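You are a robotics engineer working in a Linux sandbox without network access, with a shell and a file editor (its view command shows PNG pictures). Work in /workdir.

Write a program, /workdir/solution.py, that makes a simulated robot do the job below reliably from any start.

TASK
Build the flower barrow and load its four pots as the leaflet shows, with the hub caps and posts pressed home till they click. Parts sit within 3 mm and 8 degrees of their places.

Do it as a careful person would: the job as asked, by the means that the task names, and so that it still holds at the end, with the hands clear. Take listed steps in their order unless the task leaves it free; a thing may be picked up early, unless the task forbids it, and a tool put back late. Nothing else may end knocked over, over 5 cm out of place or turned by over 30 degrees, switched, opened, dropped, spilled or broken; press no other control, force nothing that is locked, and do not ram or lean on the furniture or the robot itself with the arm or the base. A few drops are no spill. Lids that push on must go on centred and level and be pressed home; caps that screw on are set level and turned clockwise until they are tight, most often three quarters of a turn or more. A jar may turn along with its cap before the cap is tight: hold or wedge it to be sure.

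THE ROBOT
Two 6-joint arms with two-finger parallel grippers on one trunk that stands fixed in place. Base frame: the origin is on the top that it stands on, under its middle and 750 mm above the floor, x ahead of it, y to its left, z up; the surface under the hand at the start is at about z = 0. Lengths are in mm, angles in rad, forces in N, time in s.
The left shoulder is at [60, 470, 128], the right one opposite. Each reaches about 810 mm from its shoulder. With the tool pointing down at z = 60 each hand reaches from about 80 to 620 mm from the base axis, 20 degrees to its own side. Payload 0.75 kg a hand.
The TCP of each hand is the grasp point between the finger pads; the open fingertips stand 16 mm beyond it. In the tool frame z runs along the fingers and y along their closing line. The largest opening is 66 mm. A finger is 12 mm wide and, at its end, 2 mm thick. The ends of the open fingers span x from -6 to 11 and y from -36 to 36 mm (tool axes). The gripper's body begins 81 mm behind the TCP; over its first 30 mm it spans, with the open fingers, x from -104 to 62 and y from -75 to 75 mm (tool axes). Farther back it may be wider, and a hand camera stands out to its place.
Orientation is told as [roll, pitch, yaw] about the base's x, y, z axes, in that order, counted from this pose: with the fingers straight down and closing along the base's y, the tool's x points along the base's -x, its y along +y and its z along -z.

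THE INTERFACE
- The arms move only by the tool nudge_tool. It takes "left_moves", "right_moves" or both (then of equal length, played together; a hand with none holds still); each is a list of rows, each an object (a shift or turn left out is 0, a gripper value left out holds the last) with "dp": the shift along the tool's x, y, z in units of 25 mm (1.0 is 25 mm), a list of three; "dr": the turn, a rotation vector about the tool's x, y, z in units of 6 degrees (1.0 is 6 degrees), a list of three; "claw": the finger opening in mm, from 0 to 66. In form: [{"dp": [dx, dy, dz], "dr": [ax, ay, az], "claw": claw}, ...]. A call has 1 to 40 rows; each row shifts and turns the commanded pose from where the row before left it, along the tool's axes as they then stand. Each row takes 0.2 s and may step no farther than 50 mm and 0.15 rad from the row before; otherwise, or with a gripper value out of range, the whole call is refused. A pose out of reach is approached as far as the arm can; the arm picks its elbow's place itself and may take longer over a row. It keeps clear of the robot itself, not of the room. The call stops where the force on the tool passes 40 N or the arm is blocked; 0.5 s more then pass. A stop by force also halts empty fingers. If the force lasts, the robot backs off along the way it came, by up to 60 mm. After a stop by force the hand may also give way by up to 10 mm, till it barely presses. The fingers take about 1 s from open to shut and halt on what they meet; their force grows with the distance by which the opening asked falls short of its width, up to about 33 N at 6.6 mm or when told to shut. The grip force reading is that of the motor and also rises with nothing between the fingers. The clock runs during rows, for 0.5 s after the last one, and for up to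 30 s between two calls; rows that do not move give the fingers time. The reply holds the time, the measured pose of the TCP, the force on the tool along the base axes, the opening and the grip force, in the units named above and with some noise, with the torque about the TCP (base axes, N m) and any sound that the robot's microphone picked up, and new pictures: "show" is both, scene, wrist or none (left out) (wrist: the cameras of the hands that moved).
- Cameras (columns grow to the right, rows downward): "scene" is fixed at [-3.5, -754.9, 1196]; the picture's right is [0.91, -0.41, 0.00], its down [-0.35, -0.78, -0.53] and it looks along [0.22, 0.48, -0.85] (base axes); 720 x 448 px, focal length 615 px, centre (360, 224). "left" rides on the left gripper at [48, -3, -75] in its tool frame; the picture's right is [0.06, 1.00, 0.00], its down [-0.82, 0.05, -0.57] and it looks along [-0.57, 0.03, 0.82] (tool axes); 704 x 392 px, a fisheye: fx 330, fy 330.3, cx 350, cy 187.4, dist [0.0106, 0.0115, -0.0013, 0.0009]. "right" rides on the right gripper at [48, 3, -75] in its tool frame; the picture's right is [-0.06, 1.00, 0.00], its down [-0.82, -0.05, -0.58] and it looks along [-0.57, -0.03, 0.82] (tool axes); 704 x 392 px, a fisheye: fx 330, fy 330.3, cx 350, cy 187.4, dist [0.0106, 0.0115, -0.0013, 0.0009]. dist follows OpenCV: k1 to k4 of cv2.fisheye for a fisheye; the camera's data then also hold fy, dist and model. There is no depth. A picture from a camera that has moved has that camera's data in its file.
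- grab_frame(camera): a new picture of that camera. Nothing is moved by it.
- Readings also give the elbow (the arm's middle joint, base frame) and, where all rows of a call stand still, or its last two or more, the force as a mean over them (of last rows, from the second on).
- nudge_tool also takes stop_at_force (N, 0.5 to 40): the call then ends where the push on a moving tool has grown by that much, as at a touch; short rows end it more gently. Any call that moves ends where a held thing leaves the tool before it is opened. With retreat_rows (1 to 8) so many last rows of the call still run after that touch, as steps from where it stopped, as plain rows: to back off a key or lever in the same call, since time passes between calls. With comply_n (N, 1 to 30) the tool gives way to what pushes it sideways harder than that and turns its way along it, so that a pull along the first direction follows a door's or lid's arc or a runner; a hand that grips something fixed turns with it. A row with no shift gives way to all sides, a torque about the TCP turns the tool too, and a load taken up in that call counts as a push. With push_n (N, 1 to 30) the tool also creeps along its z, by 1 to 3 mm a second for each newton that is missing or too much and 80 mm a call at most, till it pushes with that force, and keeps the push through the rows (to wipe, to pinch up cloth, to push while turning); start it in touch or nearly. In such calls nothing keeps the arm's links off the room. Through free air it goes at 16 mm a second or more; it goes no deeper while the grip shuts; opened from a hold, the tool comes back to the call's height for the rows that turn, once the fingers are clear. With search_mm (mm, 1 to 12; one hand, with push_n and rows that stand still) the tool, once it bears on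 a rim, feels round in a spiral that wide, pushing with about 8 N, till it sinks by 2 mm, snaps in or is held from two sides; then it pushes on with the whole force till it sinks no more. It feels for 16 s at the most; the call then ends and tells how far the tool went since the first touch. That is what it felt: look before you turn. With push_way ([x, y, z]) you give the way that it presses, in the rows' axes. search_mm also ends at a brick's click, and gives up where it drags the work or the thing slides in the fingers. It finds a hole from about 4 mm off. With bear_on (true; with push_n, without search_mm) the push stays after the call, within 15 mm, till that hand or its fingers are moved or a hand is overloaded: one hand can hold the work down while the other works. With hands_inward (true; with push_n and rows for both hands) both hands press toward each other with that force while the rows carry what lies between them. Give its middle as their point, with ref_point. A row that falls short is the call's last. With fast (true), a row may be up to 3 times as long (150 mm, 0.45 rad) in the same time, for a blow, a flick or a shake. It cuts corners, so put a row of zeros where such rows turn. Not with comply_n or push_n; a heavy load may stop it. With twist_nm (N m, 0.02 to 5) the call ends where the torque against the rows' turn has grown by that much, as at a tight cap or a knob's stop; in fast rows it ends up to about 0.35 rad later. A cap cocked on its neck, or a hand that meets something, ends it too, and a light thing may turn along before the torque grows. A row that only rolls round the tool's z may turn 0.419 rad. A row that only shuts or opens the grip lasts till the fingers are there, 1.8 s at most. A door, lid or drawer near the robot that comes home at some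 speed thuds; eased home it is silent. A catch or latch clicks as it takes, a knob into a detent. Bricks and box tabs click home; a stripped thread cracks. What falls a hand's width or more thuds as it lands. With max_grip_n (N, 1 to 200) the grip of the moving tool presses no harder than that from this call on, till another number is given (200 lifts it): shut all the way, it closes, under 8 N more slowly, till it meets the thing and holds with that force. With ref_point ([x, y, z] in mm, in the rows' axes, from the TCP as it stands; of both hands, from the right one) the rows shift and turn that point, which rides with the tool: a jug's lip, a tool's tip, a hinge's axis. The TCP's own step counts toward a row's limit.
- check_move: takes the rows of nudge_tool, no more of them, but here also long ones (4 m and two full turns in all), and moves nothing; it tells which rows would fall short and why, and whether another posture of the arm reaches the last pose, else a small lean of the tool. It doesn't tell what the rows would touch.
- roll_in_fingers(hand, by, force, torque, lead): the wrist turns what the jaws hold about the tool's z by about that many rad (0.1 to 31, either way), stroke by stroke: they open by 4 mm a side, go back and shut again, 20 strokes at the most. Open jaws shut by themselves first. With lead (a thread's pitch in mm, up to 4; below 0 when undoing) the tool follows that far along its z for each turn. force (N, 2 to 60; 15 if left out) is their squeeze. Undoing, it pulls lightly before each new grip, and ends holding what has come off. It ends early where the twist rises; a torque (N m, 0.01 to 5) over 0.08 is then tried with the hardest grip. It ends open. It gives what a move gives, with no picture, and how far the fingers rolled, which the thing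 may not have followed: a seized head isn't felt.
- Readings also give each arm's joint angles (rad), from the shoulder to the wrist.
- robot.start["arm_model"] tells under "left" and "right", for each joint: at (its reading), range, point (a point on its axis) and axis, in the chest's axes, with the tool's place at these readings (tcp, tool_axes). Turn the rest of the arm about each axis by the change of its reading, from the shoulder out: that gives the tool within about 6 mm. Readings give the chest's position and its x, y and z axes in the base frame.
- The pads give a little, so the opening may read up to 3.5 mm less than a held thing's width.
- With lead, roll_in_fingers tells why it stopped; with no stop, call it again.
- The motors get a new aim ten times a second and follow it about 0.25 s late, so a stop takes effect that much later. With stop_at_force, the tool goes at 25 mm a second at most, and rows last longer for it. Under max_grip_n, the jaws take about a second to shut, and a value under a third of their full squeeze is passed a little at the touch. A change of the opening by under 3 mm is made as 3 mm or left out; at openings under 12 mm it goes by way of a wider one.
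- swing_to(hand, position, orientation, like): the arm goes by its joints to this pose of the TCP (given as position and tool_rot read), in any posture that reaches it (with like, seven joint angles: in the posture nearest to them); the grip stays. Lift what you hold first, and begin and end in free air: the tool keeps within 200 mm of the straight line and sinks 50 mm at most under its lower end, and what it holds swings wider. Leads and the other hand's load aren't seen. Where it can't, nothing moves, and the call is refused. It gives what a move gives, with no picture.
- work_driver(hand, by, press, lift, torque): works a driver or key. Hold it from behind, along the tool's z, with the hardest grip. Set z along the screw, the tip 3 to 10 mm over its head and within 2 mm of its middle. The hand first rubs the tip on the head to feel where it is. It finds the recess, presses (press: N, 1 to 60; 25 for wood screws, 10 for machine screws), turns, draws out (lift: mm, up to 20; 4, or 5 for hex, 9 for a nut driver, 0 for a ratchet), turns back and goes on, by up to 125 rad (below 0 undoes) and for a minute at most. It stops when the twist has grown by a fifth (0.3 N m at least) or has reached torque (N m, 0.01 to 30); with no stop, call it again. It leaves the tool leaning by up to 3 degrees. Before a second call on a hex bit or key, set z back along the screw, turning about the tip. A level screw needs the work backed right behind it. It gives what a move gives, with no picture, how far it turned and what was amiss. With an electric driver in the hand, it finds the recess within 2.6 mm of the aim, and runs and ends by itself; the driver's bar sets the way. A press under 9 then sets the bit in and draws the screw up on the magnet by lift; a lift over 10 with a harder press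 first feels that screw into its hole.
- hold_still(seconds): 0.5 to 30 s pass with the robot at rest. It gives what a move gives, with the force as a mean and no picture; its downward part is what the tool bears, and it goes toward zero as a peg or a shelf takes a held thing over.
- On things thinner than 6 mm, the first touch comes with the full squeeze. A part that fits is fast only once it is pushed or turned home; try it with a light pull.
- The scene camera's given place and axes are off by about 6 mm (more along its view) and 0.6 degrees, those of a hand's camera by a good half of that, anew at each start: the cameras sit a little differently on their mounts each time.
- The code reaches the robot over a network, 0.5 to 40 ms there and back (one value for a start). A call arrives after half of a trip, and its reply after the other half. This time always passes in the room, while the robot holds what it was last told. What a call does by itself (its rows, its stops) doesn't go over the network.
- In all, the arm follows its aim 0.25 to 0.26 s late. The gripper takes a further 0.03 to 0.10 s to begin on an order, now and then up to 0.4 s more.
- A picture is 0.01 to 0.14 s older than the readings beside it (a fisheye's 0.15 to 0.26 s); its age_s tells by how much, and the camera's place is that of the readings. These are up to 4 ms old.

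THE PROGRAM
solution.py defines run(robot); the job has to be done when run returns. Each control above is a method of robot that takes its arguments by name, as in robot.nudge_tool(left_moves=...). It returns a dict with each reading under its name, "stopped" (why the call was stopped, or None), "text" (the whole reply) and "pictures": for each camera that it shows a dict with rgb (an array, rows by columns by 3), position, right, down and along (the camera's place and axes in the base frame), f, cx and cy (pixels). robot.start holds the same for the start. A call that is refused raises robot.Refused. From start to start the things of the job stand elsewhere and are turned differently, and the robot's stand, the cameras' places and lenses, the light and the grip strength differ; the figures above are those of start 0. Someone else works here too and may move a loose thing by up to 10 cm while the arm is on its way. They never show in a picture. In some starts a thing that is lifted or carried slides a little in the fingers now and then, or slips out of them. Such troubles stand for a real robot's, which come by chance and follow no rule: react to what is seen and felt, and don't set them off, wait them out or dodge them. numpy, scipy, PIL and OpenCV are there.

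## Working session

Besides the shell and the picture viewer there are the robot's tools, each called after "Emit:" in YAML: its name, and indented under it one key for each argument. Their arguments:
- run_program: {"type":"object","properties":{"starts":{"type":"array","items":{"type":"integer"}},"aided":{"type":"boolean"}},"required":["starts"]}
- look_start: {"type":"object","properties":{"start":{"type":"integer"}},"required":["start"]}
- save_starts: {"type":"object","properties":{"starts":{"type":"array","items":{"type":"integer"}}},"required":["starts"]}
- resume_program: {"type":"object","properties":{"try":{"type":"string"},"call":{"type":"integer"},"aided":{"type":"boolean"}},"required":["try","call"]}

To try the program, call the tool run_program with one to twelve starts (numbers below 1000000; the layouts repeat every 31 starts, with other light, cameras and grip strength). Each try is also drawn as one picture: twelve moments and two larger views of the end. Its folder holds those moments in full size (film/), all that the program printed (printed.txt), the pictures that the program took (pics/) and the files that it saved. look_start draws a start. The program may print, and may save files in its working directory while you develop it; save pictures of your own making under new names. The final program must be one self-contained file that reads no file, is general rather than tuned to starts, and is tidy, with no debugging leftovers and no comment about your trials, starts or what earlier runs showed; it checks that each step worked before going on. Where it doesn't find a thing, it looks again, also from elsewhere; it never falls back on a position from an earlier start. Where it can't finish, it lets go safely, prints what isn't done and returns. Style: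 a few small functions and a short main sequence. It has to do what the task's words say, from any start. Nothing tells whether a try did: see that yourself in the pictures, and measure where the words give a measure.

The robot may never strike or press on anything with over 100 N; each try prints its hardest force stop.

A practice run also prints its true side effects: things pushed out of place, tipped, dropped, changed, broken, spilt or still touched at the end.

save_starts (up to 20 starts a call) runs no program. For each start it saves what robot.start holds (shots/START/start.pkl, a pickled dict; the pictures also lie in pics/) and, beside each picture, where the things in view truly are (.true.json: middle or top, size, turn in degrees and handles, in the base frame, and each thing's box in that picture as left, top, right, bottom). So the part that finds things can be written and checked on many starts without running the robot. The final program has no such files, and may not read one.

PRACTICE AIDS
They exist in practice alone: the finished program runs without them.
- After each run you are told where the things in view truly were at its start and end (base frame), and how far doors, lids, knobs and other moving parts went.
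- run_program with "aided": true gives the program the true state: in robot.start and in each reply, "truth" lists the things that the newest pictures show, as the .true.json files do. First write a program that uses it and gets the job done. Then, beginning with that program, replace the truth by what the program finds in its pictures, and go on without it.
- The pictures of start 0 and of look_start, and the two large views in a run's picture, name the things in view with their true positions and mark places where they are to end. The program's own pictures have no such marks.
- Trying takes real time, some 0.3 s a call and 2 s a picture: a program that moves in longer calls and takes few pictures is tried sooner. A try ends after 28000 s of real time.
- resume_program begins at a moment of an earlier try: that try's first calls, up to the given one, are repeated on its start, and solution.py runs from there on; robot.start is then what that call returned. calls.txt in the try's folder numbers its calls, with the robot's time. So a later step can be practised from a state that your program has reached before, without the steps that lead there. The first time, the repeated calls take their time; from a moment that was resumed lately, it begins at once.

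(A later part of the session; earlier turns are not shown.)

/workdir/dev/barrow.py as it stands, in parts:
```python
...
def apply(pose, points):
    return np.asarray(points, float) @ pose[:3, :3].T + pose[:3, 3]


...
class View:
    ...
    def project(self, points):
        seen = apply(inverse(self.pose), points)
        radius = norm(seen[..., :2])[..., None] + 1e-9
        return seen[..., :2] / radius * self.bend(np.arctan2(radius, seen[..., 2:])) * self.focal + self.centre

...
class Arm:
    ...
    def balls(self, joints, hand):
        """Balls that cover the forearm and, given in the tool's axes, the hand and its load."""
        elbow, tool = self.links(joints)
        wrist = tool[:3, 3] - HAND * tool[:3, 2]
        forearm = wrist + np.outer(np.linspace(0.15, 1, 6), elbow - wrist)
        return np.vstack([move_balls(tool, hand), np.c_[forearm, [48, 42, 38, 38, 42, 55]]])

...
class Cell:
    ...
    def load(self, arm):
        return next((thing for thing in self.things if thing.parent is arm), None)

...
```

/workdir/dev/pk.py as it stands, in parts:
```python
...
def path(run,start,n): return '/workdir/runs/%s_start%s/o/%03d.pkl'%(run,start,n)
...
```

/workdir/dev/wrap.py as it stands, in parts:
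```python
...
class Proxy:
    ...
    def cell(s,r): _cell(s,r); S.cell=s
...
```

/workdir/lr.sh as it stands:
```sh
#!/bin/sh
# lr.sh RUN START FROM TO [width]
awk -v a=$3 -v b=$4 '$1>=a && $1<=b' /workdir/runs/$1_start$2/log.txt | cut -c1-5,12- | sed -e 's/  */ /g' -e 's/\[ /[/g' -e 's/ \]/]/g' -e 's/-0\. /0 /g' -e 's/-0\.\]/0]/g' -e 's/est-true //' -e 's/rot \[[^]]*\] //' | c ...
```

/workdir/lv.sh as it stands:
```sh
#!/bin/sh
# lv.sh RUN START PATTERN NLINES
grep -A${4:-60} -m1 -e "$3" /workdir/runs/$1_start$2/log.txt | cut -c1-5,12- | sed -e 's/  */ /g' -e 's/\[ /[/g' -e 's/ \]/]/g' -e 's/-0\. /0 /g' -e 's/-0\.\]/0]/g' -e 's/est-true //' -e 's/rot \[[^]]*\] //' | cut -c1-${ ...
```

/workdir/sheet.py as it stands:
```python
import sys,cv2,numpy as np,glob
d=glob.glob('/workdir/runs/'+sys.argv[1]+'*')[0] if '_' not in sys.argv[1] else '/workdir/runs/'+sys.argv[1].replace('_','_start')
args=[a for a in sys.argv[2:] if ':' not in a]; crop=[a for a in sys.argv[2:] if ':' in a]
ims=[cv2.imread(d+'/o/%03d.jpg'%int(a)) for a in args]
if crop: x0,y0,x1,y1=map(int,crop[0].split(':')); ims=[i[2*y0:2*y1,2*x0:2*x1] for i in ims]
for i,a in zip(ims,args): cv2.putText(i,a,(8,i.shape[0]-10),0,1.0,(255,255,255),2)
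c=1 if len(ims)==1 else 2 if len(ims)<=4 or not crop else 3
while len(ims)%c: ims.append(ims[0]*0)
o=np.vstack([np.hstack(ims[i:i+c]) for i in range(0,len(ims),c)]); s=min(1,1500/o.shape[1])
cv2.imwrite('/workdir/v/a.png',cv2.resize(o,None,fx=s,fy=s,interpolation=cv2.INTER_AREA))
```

```bash
cd /workdir; ./lv.sh 022 1 "JOB rail 1" 95 170
```

```text
 364 === JOB rail 1 real 713s cpu 30s
 364 do_job rail 1
 365 move r 13 to [246.5 -420. 279.] err [2.5 0.3 0.5] F [3. 1.8 2.5] w 47.4 
 365 take_hold left rail 1 [-3.5 0. 29.] 6
 366 claw l 66 -> 65.9 F [0.7 -0.1 1.3]
 367 move l 8 to [246.7 263. 103.] err [-1.9 -3.5 0.7] F [0.1 0.2 1.9] w 65.9 
 368 LOOK #81 left
 368 search block q 1.00 n 76 moved [-0.5 0.5 0.8 0.2 0.2 0.1] [[0.8 0.7 0.8] yaw -0.4 tilt 0.3/0]
 368 search rail 1 q 0.70 n 167 moved [-1. -0.3 0. -0.2 0. -0.2] [[0.7 -0.4 0.8] yaw -0.6 tilt 0.4/0]
 369 claw l 20 -> 19.5 F [-0.3 1. 0.1]
 370 move l 4 to [250.6 246.6 61.1] err [-1.7 -0.6 -0.8] F [0.6 1.1 2.3] w 19.5 
 371 move l 2 to [250.7 246.6 38.6] err [-0.2 -0.5 0.5] F [0. -0.8 1.6] w 19.5 
 372 claw l 0 -> 3.8 F [0.8 -0.8 5.1]
 373 move l 4 to [250.7 246. 52.6] err [1.5 0. -1.6] F [-0.3 0.2 -2.1] w 3.8 
 374 move l 3 to [252.1 246. 76.] err [2. -0.9 -0.9] F [-0.5 -0.4 -2.2] w 3.8 
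 374 approach
 376 move l 22 to [211.8 -36.1 123.] err [1.2 2.1 -0.2] F [1.9 -5.9 1.] w 3.8 
 377 LOOK #82 left
 377 sight_load rail 1 q 0.77 n 157 moved [-2.8 0.2 2.4 0.8 -3.2 -0.2] [[-2.2 2.6 2.5] yaw -0.1 tilt 3.3/0]
 377 search body q 0.95 n 63 moved [1.4 0.6 0.3 0.1 -0.2 0] [[1. 0 0.4] yaw -0.2 tilt 0.3/0]
 377 witness
 377 look_at rail 1
 378 move r 12 to [101.5 -121.8 234.1] err [1.6 0.2 3.2] F [-0.3 0.5 1.1] w 47.4 
 379 LOOK #83 right
 379 search body q 0.83 n 239 moved [-0.9 -0.4 -0.5 -0.1 0.2 -0.1] [[0.1 0.1 -0.2] yaw -0.2 tilt 0.1/0]
 379 sight_load rail 1 q 0.51 n 290 moved [3.5 -0.1 -1.1 -0.1 2.4 -0.1] [[0.8 0.5 2.4] yaw -0.2 tilt 1.0/0]
 380 move r 12 to [246.5 -420. 279.] err [-0.5 -1.9 0.4] F [0.8 1.2 -1.8] w 47.4 
 380 -> witness None offsets [-0.4 2.2 54.8] [-0.4 2.1 53.2]
 380 -> approach None offsets [-0.4 2.2 54.8] [-0.4 2.1 53.2]
 380 peck
 381 move l 3 to [212.5 -35.9 89.8] err [0 0 0.5] F [0.7 -2. 1.6] w 3.8 
 382 move l 1 to [212.5 -35.9 86.3] err [-1.2 -0.4 0.7] F [1.8 -2.7 0.9] w 3.8 
 383 move l 1 to [212.5 -35.9 83.3] err [-0.5 0.5 -3.1] F [0.3 -1.7 1.8] w 3.8 
 383 look
 384 LOOK #84 left
 384 sight_load rail 1 q 0.71 n 151 moved [0. 0.1 0 0.2 0 -0.1] [[1.1 -0.1 1.5] yaw -0.2 tilt 0.3/1]
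 384 search body q 0.98 n 60 moved [-0.4 0. -0.3 0 0.1 0.1] [[0.7 0.3 0.] yaw -0.1 tilt 0.1/0]
 384 -> look None offsets [-0.3 0.2 9.5] [-0.3 0.4 9.3]
 385 move l 5 to [212.4 -35.7 76.5] err [0. 0.3 -3.8] F [-1.2 2.2 5.5] w 3.8 push [0. 0 -7.]
 385 offsets [-0.4 0.1 1.6] [-0.4 0.6 2.7] mateF [1.1 0.1 0.3]
 385 look
 386 LOOK #85 left
 386 sight_load rail 1 q 0.72 n 146 moved [0 0 0. -0.1 0 -0.1] [[1.2 -0.1 2.3] yaw -0.4 tilt 0.4/1]
 386 search body q 0.98 n 55 moved [-0.1 0 0.1 0 0.1 0] [[0.6 0.3 0.1] yaw -0.1 tilt 0.1/0]
 386 -> look None offsets [-0.3 0.1 1.6] [-0.3 0.6 2.4]
 386 -> peck True offsets [-0.3 0.1 1.6] [-0.3 0.6 2.4]
 386 push_home
 387 PUSH l 4 moved [0.1 0. 0.] F [-1.3 0.4 6.6]
 387 offsets [-0.3 0.1 1.6] [-0.3 0.7 2.4] mateF [0.2 0.4 0.]
 387 look
 388 LOOK #86 left
 388 sight_load rail 1 q 0.70 n 144 moved [0 0. 0. 0.1 0 0] [[1.3 0 2.3] yaw -0.4 tilt 0.4/1]
 388 search body q 0.96 n 53 moved [0.2 0 0. 0 0 0] [[0.8 0.2 0.2] yaw -0.2 tilt 0.1/0]
 388 -> look None offsets [-0.5 0.1 1.5] [-0.4 0.7 2.5]
 389 PUSH l 7 moved [0. 0.1 0.] F [-0.2 0.4 6.3]
 389 offsets [-0.5 0.3 1.5] [-0.5 0.7 2.5] mateF [2. 0.3 -0.2]
 389 look
 390 LOOK #87 left
 390 sight_load rail 1 q 0.70 n 144 moved [0 0. 0. 0 0 0] [[1.3 0.1 2.3] yaw -0.4 tilt 0.4/1]
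 390 search body q 0.93 n 51 moved [-0.1 0.1 0 0 0 0.1] [[0.7 0.3 0.2] yaw -0.1 tilt 0.1/0]
 390 -> look None offsets [-0.4 0.1 1.5] [-0.4 0.7 2.5]
 391 PUSH l 10 moved [0. 0. 0.] F [-1.1 -0.9 10.9]
 391 offsets [-0.4 0.1 1.5] [-0.4 0.7 2.5] mateF [0.5 -0.2 0.8]
 391 look
 392 LOOK #88 left
 392 sight_load rail 1 q 0.68 n 142 moved [0 0. 0. 0 0 0.] [[1.4 0.1 2.3] yaw -0.3 tilt 0.4/1]
 392 search body q 0.96 n 51 moved [0.2 0.1 0.1 0. 0. 0] [[0.9 0.3 0.2] yaw -0.1 tilt 0.1/0]
 392 -> look None offsets [-0.6 0.2 1.4] [-0.6 0.6 2.4]
 392 -> push_home None offsets [-0.6 0.2 1.4] [-0.6 0.6 2.4]
 393 relax l moved [0. -0.3 1.2] F [-0.1 2.8 -1.6] 
 393 withdraw left 10.8
 394 claw l 10.8 -> 10.9 F [-0.9 1.1 -0.6]
 395 move l 5 to [213.2 -35.7 99.3] err [-0.3 -0.6 -1.5] F [-0.6 -1. -1.4] w 10.9 
 396 move l 4 to [213.5 -36.4 137.8] err [-0.7 0.2 -2.] F [-0.8 5.4 -1.2] w 10.9 
 396 seated left
 397 LOOK #89 left
 397 search body q 0.97 n 100 moved [-0.2 0. -0.4 0. -0.1 0] [[0.7 0.4 -0.2] yaw -0.2 tilt 0.2/0]
 397 search rail 1 q 0.83 n 180 moved [0.9 -0.1 0.9 -0.5 0.8 -0.1] [[0.9 0.5 3.9] yaw -0.4 tilt 1.2/0]
 397 look_at rail 1
 398 move l 10 to [226.8 -17.2 151.8] err [1.5 -0.8 -0.1] F [1.6 -5.6 1.4] w 10.9 
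 399 LOOK #90 left
 399 search body q 0.78 n 112 moved [-0.1 0.7 0.5 0.2 0.1 0.1] [[1. 1. 0.3] yaw -0.1 tilt 0.2/0]
 399 search rail 1 q 0.61 n 319 moved [0.2 -0.4 0 -1.8 0.1 -0.4] [[1.3 0.6 4.3] yaw -0.7 tilt 2.4/0]
 399 look_at rail 1
 400 move l 2 to [241.5 -8.4 171.7] err [1. -1.8 0.1] F [-2. 4.7 -2.2] w 10.9 
 401 LOOK #91 left
 401 search body q 0.78 n 120 moved [0.1 0.2 -0.3 0 0.6 -0.2] [[1.4 0.9 -0.2] yaw -0.3 tilt 0.5/0]
 401 search rail 1 q 0.59 n 293 moved [-0.3 -0.5 -0.8 -0.4 0.1 -0.2] [[1.4 0.3 3.3] yaw -1.1 tilt 3.1/0]
 401 -> seated False offsets [0.1 -2.2 1.5] [0.2 -0.3 4.9]
 401 TROUBLE the rail 1 isn't home
 401 recover
 402 relax l moved [-0.1 0.3 0.8] F [1. -1.4 0.2] 
 403 move l 3 to [245.9 -7.4 222.3] err [-0.4 0.5 0.4] F [-2. 5.7 -2.9] w 10.9 
 404 claw l 66 -> 65.6 F [0.3 -0.4 -0.3]
 405 relax r moved [-0.2 0.4 0.] F [1.6 0.3 0.2] 
 406 claw r 66 -> 65.6 F [1.7 0.2 0.9]
```

```bash
cd /workdir; f(){ ./lr.sh 022 $1 $2 $3 130 | grep -E "search|sight_load|TROUBLE|JOB|take_hold|claw . 0|!!|detect|hand_over"; echo; }; f 2 455 479; f 7 378 402; f 17 422 441;  f 13 398 420
```

```text
 458 claw l 0 -> 4.0 F [0.2 0.6 6.7]
 462 sight_load rail 2 q 0.57 n 78 moved [1.8 -0.5 -3.8 -0.5 -2.9 0.4] [[-0.3 -0.8 -3.] yaw -0.2 tilt 2.9/0]
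 462 search body q 0.65 n 11 moved [-1.4 2.9 0.3 0 -0.2 -1.4] [[2.5 -5.3 0.4] yaw -1.3 tilt 0.2/0]
 462 TROUBLE the body isn't where it was
 464 claw l 0 -> 4.0 F [-0.8 -1.6 0.6]
 470 sight_load rail 2 q 0.68 n 93 moved [-0.8 0.2 3.4 -0.4 2.6 -0.3] [[3.3 -1.8 0.7] yaw -0.1 tilt 1.1/0]
 472 search body q 0.48 n 213 moved [1.2 -3.5 0.1 -1.6 0 -0.1] [[1. 0.4 0.1] yaw -0.0 tilt 1.6/0]
 472 detect body q 0.78 [235.4 6.7 0.2] on [[1. 0.2 0.4] yaw -0.2 tilt 0.8/0]
 472 === JOB rail 2 real 927s cpu 48s
 476 sight_load rail 2 q 0.70 n 100 moved [5.1 -0.2 -4.6 0. 0.9 0.4] [[-4.7 0 -3.9] yaw 0.2 tilt 0.6/1]
 476 search body q 0.74 n 29 moved [-10.9 2.3 -0.1 0 0.3 0.] [[10.9 -4.2 -0.2] yaw -0.2 tilt 0.3/0]
 478 search body q 0.85 n 292 moved [9. -0.5 0.2 0.3 0.1 0.2] [[2.3 -1.6 -0.2] yaw -0.0 tilt 0.5/0]
 478 sight_load rail 2 q 0.52 n 298 moved [-5. 0.1 3.3 0.3 -1.2 0] [[0.2 -1.4 -1.] yaw 0.2 tilt 0.6/1]

 379 search block q 1.00 n 63 moved [0.3 -0.1 0.7 -0.2 0.1 0.3] [[-2.4 0.4 0.7] yaw 0.3 tilt 0.2/0]
 379 search rail 2 q 0.73 n 128 moved [-0.8 0.1 0.1 0.2 -0.1 -0.1] [[-2. 1.2 1.1] yaw 0.1 tilt 0.1/0]
 383 claw l 0 -> 3.9 F [0.2 -0.6 9.3]
 387 sight_load rail 2 q 0.66 n 92 moved [-0.9 0 1.8 0.5 0.8 0.] [[-4.3 0.3 2.8] yaw -0.2 tilt 1.0/0]
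 387 search body q 0.80 n 8 moved [0. -0.1 0.1 0 0 0] [[-1.5 0.3 0.1] yaw -0.2 tilt 0.0/0]
 387 TROUBLE the body isn't where it was
 389 claw l 0 -> 3.9 F [0.8 -0.7 -0.4]
 394 sight_load rail 2 q 0.77 n 106 moved [-0.9 -0.1 2. 0.1 1.1 0.3] [[-7.1 -0.2 4.5] yaw 0.1 tilt 2.1/0]
 396 search body q 0.49 n 250 moved [0.3 -0.3 -1. -0.3 0.2 -0.1] [[-1.2 0.4 -1.1] yaw -0.3 tilt 0.3/0]
 396 detect body q 0.73 [208.4 -14.2 -0.8] on [[-1.3 0.2 -0.9] yaw -0.3 tilt 0.4/0]
 396 === JOB rail 2 real 781s cpu 33s
 399 sight_load rail 2 q 0.63 n 86 moved [0. 0.2 0.1 -0.1 -0.3 0.3] [[1.3 0.9 4.5] yaw -0.1 tilt 0.1/2]
 399 search body q 0.84 n 41 moved [0 -0.4 0. -0.1 0.1 0.1] [[-1.2 -0.2 0] yaw -0.2 tilt 0.1/0]
 401 search body q 0.87 n 159 moved [0.1 0 -0.7 -0.6 0 0.] [[-1.2 0. -0.7] yaw -0.2 tilt 0.8/0]
 401 sight_load rail 2 q 0.56 n 330 moved [3.4 0.3 -4.9 0.6 2.4 0.1] [[5.7 2.1 -0.2] yaw -0.1 tilt 2.3/2]

 424 search body q 0.98 n 105 moved [-0.6 -0.1 -0.5 0.2 -0.2 -0.1] [[-0.3 -0.6 -1.7] yaw 0.2 tilt 0.2/0]
 424 search rail 1 q 0.80 n 181 moved [0.2 -0.4 0.1 -0.3 0.3 -0.1] [[-1.2 0. -0.6] yaw -0.0 tilt 0.8/0]
 424 === JOB rail 2 real 770s cpu 32s
 424 take_hold left rail 2 [-53.5 0. 29.] 6
 427 search block q 1.00 n 60 moved [0.9 0.4 1.5 0.1 0.1 0.2] [[1.6 -0.5 1.5] yaw 0.1 tilt 0.1/0]
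 427 search rail 2 q 0.77 n 126 moved [-0.3 -0.3 0.1 0 0. 0] [[1.8 -1.3 1.7] yaw 0.1 tilt 0.2/0]
 433 claw l 0 -> 4.0 F [-1.8 1.3 0.3]
 438 sight_load rail 2 q 0.77 n 108 moved [-2.9 0.5 2.3 1.4 -3.8 0.2] [[-2.1 0.6 2.2] yaw -0.2 tilt 3.9/0]
 438 search body q 0.82 n 36 moved [0.4 -0.2 0. 0.2 0. -0.1] [[-0.1 -1.1 0.] yaw 0.1 tilt 0.2/0]
 440 search body q 0.87 n 157 moved [0.8 -1.3 -1.4 -0.7 -0.2 0.1] [[0 -2.3 -1.3] yaw 0.2 tilt 0.6/0]
 440 sight_load rail 2 q 0.54 n 310 moved [-8.5 -0.1 -0.6 0. 3.8 -0.2] [[-9.1 4.7 0.4] yaw -0.4 tilt 1.6/0]

 400 search block q 1.00 n 59 moved [-0.5 0.3 -0.3 -0.2 0.1 -0.1] [[-1.5 2.4 -0.3] yaw 0.4 tilt 0.2/0]
 400 search rail 2 q 0.70 n 121 moved [0. 0.4 -0.1 -0.2 0. 0] [[-0.8 2.8 -0.1] yaw 0.4 tilt 0.4/0]
 405 claw l 0 -> 4.0 F [-2.2 1.4 0.5]
 409 sight_load rail 2 q 0.72 n 98 moved [0.2 0. 1.5 -0.9 -0.7 -0.3] [[0.4 2.7 2.5] yaw -0.1 tilt 0.6/1]
 409 search body q 1.00 n 14 moved [-1.6 -0.3 -0.1 0 0. 0.2] [[-0.8 2.4 -0.1] yaw -0.1 tilt 0.0/0]
 411 search body q 0.79 n 115 moved [2.1 -1.5 -0.4 -0.3 0.1 0.] [[0.8 0.4 -0.5] yaw -0.1 tilt 0.4/0]
 411 sight_load rail 2 q 0.49 n 287 moved [-0.9 -0.1 -1.4 -0.2 -0.3 0.] [[-0.5 3.1 1.2] yaw -0.0 tilt 1.0/1]
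 416 sight_load rail 2 q 0.74 n 101 moved [3.3 -0.1 0.7 -0.7 4.4 0.] [[3.7 1.2 3.3] yaw -0.1 tilt 4.0/1]
 416 search body q 0.88 n 45 moved [1.5 0.5 0.2 0 0 -0.2] [[0.8 2.3 0.1] yaw -0.3 tilt 0.0/0]
```

```bash
cd /workdir; grep -n "LOOK" runs/022_start17/log.txt | awk '$2==440 || $2==401' ; grep "LOOK" runs/022_start7/log.txt | awk '$1==401'; grep "LOOK" runs/022_start17/log.txt | awk '$1==440'; python sheet.py 022_1 83 89 90 91
```

```text
863: 440  918.5         LOOK #92 right
 401  878.8         LOOK #94 right
 440  918.5         LOOK #92 right
```

View /workdir/v/a.png

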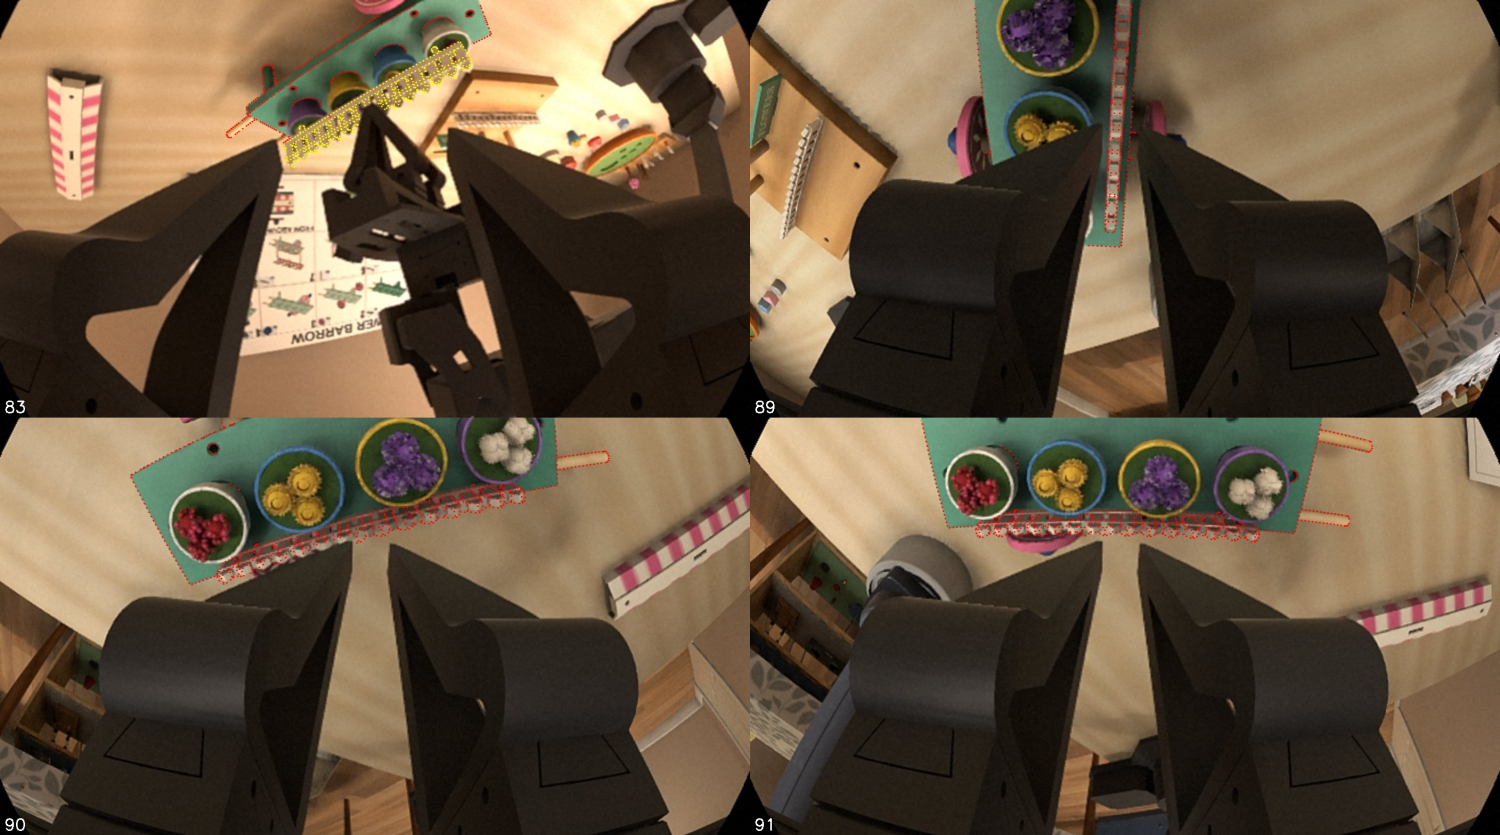

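```bash
cd /workdir/dev; cat > t5.py <<'E'
import sys,pk,cv2,numpy as np,barrow as B
from barrow import *
ims=[]
for a in sys.argv[2:]:
    run,s,n=a.replace('_',':').split(':'); cell,arm,view,d=pk.load(pk.path(run,s,int(n)))
    t=cell[sys.argv[1]]
    if not t.parent in cell.arms: t=next((x for x in cell.things if x.kind is t.kind and x.parent in cell.arms),t)
    c=view.project(apply(t.pose,t.kind.balls[:,:3])); lo=np.maximum(c.min(0)-10,0).astype(int); hi=(c.max(0)+10).astype(int)
    im=view.picture['rgb'][lo[1]:hi[1],lo[0]:hi[0],::-1]; k=min(740/im.shape[1],420/im.shape[0])
    im=cv2.resize(im,None,fx=k,fy=k,interpolation=cv2.INTER_CUBIC); o=np.zeros((420,740,3),np.uint8); o[:im.shape[0],:im.shape[1]]=im[:420,:740]; ims.append(o)
while len(ims)%2: ims.append(ims[0]*0)
cv2.imwrite('/workdir/v/a.png',np.vstack([np.hstack(ims[i:i+2]) for i in range(0,len(ims),2)]))
E
python t5.py "rail 1" 022_1:83 022_17:92 022_7:94 022_1:124
```

```text
(no output)
```

View /workdir/v/a.png

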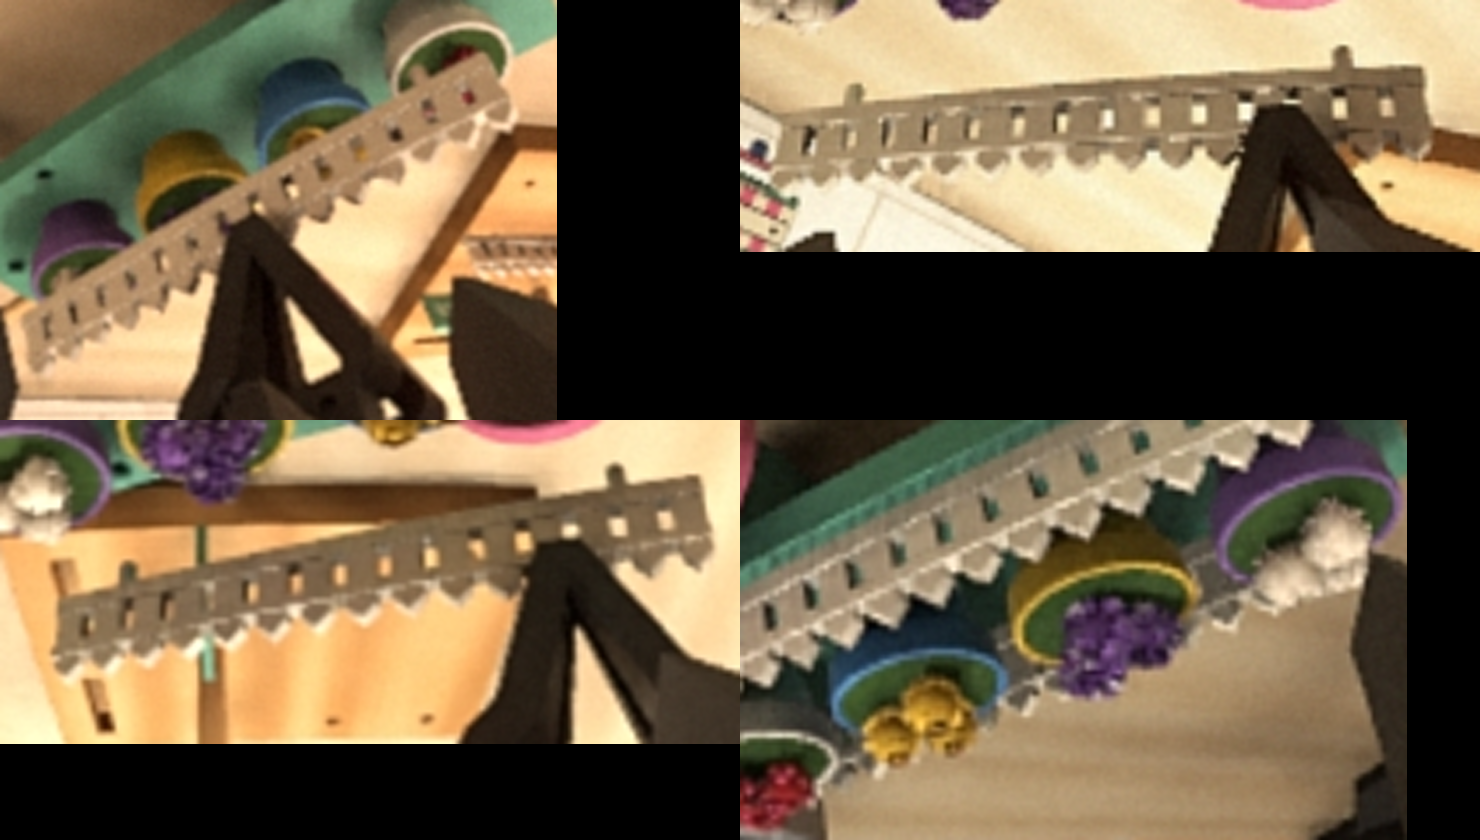

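```bash
cd /workdir; for s in 9 13 18 23; do grep -h "!!" runs/022_start$s/log.txt | grep -v "heard: snap" | cut -c1-260; done; ./lr.sh 022 9 606 616 140; ./lr.sh 022 23 630 647 140
```

```text
 615 1347.3     !! stopped in row 12 (right hand): the held thing left the tool; the commanded pose is now the measured one heard: thud|stopped in row 12 (right hand): the held thing left the tool; the commanded pose is now the measured one
 162  398.2         !! stopped in row 37 (right hand): the held thing left the tool; the commanded pose is now the measured one stopped in row 37 (right hand): the held thing left the tool; the commanded pose is now the measured one
 600 1216.0     !! stopped in row 10 (right hand): the held thing left the tool; the commanded pose is now the measured one heard: thud, thud|stopped in row 10 (right hand): the held thing left the tool; the commanded pose is now the measured one
 488 1028.5     !! None heard: pop
 570 1199.0   !! stopped in row 6 (right hand): the held thing left the tool; the commanded pose is now the measured one heard: thud|stopped in row 6 (right hand): the held thing left the tool; the commanded pose is now the measured one
 602 1269.6     !! None heard: pop, pop
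 646 1312.3     !! stopped in row 22 (right hand): the held thing left the tool; the commanded pose is now the measured one heard: thud|stopped in row 22 (right hand): the held thing left the tool; the commanded pose is now the measured one
 606 move r 2 to [188.4 -79.9 260.1] err [0.5 0.1 -0.9] F [-0.9 -4.1 -3.3] w 58.1 
 607 move r 15 to [246.5 -420. 279.] err [-0.6 -0.7 -0.1] F [3. -0.2 1.4] w 58.1 
 608 LOOK #139 right
 608 sight_load awning q 0.89 n 406 moved [0.1 0 0. -0.1 -0.1 0] [[1.1 0.1 0.2] yaw -0.4 tilt 0.4/0]
 608 survey body
 609 move l 11 to [123.7 127.2 330.1] err [-0.2 -2.1 1.3] F [-1. 3.5 -3.9] w 66.0 
 610 LOOK #140 left
 610 find body
 610 search body q 0.38 n 184 moved [1.8 -0.2 0. -0.2 -0.1 0.1] [[4.6 -1.2 0.1] yaw -0.1 tilt 0.2/0]
 610 detect body q 0.67 [212.7 -9.1 0] on [[4.7 -1.2 0.] yaw -0.1 tilt 0.2/0]
 610 look_at body
 611 move r 11 to [233.5 -108.7 205.9] err [0.6 0 -0.1] F [-1.8 -2.6 -1.5] w 58.1 
 612 LOOK #141 right
 612 detect body q 0.00 [212.7 -9.1 0] on [[4.7 -1.2 0.] yaw -0.1 tilt 0.2/0]
 612 -> LOST [212.7 -9.1 0] [[4.7 -1.2 0.] yaw -0.1 tilt 0.2/0]
 613 move l 8 to [179.8 222.3 308.4] err [0 -0.2 -2.5] F [0.8 -3.4 1.2] w 66.0 
 614 LOOK #142 left
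 614 find body
 614 search body q 0.45 n 233 moved [-0.6 -1.2 -0.3 -0.4 -0.1 -0.1] [[3.8 -2. -0.2] yaw -0.2 tilt 0.7/0]
 614 detect body q 0.00 [212.7 -9.1 0] on [[4.7 -1.2 0.] yaw -0.1 tilt 0.2/0]
 614 -> LOST [212.7 -9.1 0] [[4.7 -1.2 0.] yaw -0.1 tilt 0.2/0]
 615 !! stopped in row 12 (right hand): the held thing left the tool; the commanded pose is now the measured one heard: thud|stopped in row 
 615 move r 9 to [265.2 -396.6 233.2] err [-1.6 -2.1 -0.1] F [-0.3 0. 0.3] w 0.0 
 615 TROUBLE the right arm was stopped in row 12 (right hand): the held thing left the tool; the commanded pose is now the measured one
 615 recover
 616 relax l moved [0.4 0.1 0.4] F [-1.6 0.5 -2.] 
 630 relax l moved [-0.2 0.6 0.2] F [-1.4 1.6 -1.9] 
 630 withdraw left 17.5
 631 claw l 17.5 -> 17.6 F [1. -2.2 -0.9]
 632 move l 5 to [310.8 -59. 140.9] err [0.6 0.1 -0.5] F [0.5 0.2 -1.4] w 17.6 
 633 move l 4 to [306.6 -51. 178.4] err [1.1 1. 0.8] F [0.3 0.5 -1.2] w 17.6 
 633 seated left
 634 LOOK #136 left
 634 search body q 0.88 n 43 moved [0.3 -0.1 -0.4 0.1 0.1 -0.1] [[6.6 0.4 -0.6] yaw 0.4 tilt 0.5/0]
 634 search post 2 q 0.96 n 90 moved [-1. 0.8 1.4 0.3 0.3 0.] [[6.9 0.6 0.1] yaw -60.6 tilt 0.8/0]
 634 -> seated True offsets [0 0 0.]
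 634 === JOB awning real 1213s cpu 47s
 634 do_job awning
 635 move l 16 to [246.5 420. 279.] err [-3.7 1.5 4.7] F [2.1 -1.1 1.5] w 17.6 
 635 take_hold right awning [3.5 0. 20.] 59
 636 claw r 66 -> 65.9 F [-0.2 0.2 -0.8]
 637 move r 16 to [433.2 -379.8 73.3] err [0.2 1.6 3.] F [-1.7 0.2 0.2] w 65.9 
 638 LOOK #137 right
 638 search awning q 0.96 n 447 moved [-1. -0.7 -0.6 -0.2 0. -0.1] [[8.7 0.7 -1.8] yaw 0.4 tilt 0.2/0]
 639 move r 5 to [426.7 -393.4 30.2] err [-2.4 2.5 -2.5] F [0.4 0.2 1.7] w 65.9 
 640 move r 1 to [426.7 -393.4 30.2] err [-0.5 0.4 -1.5] F [-1.4 0.1 -1.] w 65.9 
 641 move r 2 to [426.6 -393.3 7.7] err [-1.3 -1.2 1.4] F [0.1 1. 1.6] w 65.9 
 642 move r 1 to [426.6 -393.3 7.7] err [-0.6 1.4 -0.4] F [-3.1 0.2 1.5] w 65.9 
 643 claw r 0 -> 58.1 F [-4.8 -1.4 2.7]
 644 move r 4 to [427.2 -391.2 21.3] err [0.9 0. -1.] F [0.1 0.1 -3.] w 58.1 
 645 move r 3 to [428.1 -391.2 45.3] err [0.7 -0.2 -0.6] F [-0.2 0.9 -3.] w 58.1 
 645 approach
 646 !! stopped in row 22 (right hand): the held thing left the tool; the commanded pose is now the measured one heard: thud|stopped in row 
 646 move r 19 to [181.1 -80.3 209.6] err [-1.6 -1. -1.6] F [-0.5 -2.5 -0.6] w 17.9 
 646 TROUBLE the right arm was stopped in row 22 (right hand): the held thing left the tool; the commanded pose is now the measured one
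 646 back_out
 646 -> back_out None offsets [-1. -76.3 52.6] [-1. -76.8 52.1]
 646 recover
 647 relax l moved [-0.2 -0.1 0] F [-0.1 0.3 -0.5] 
```

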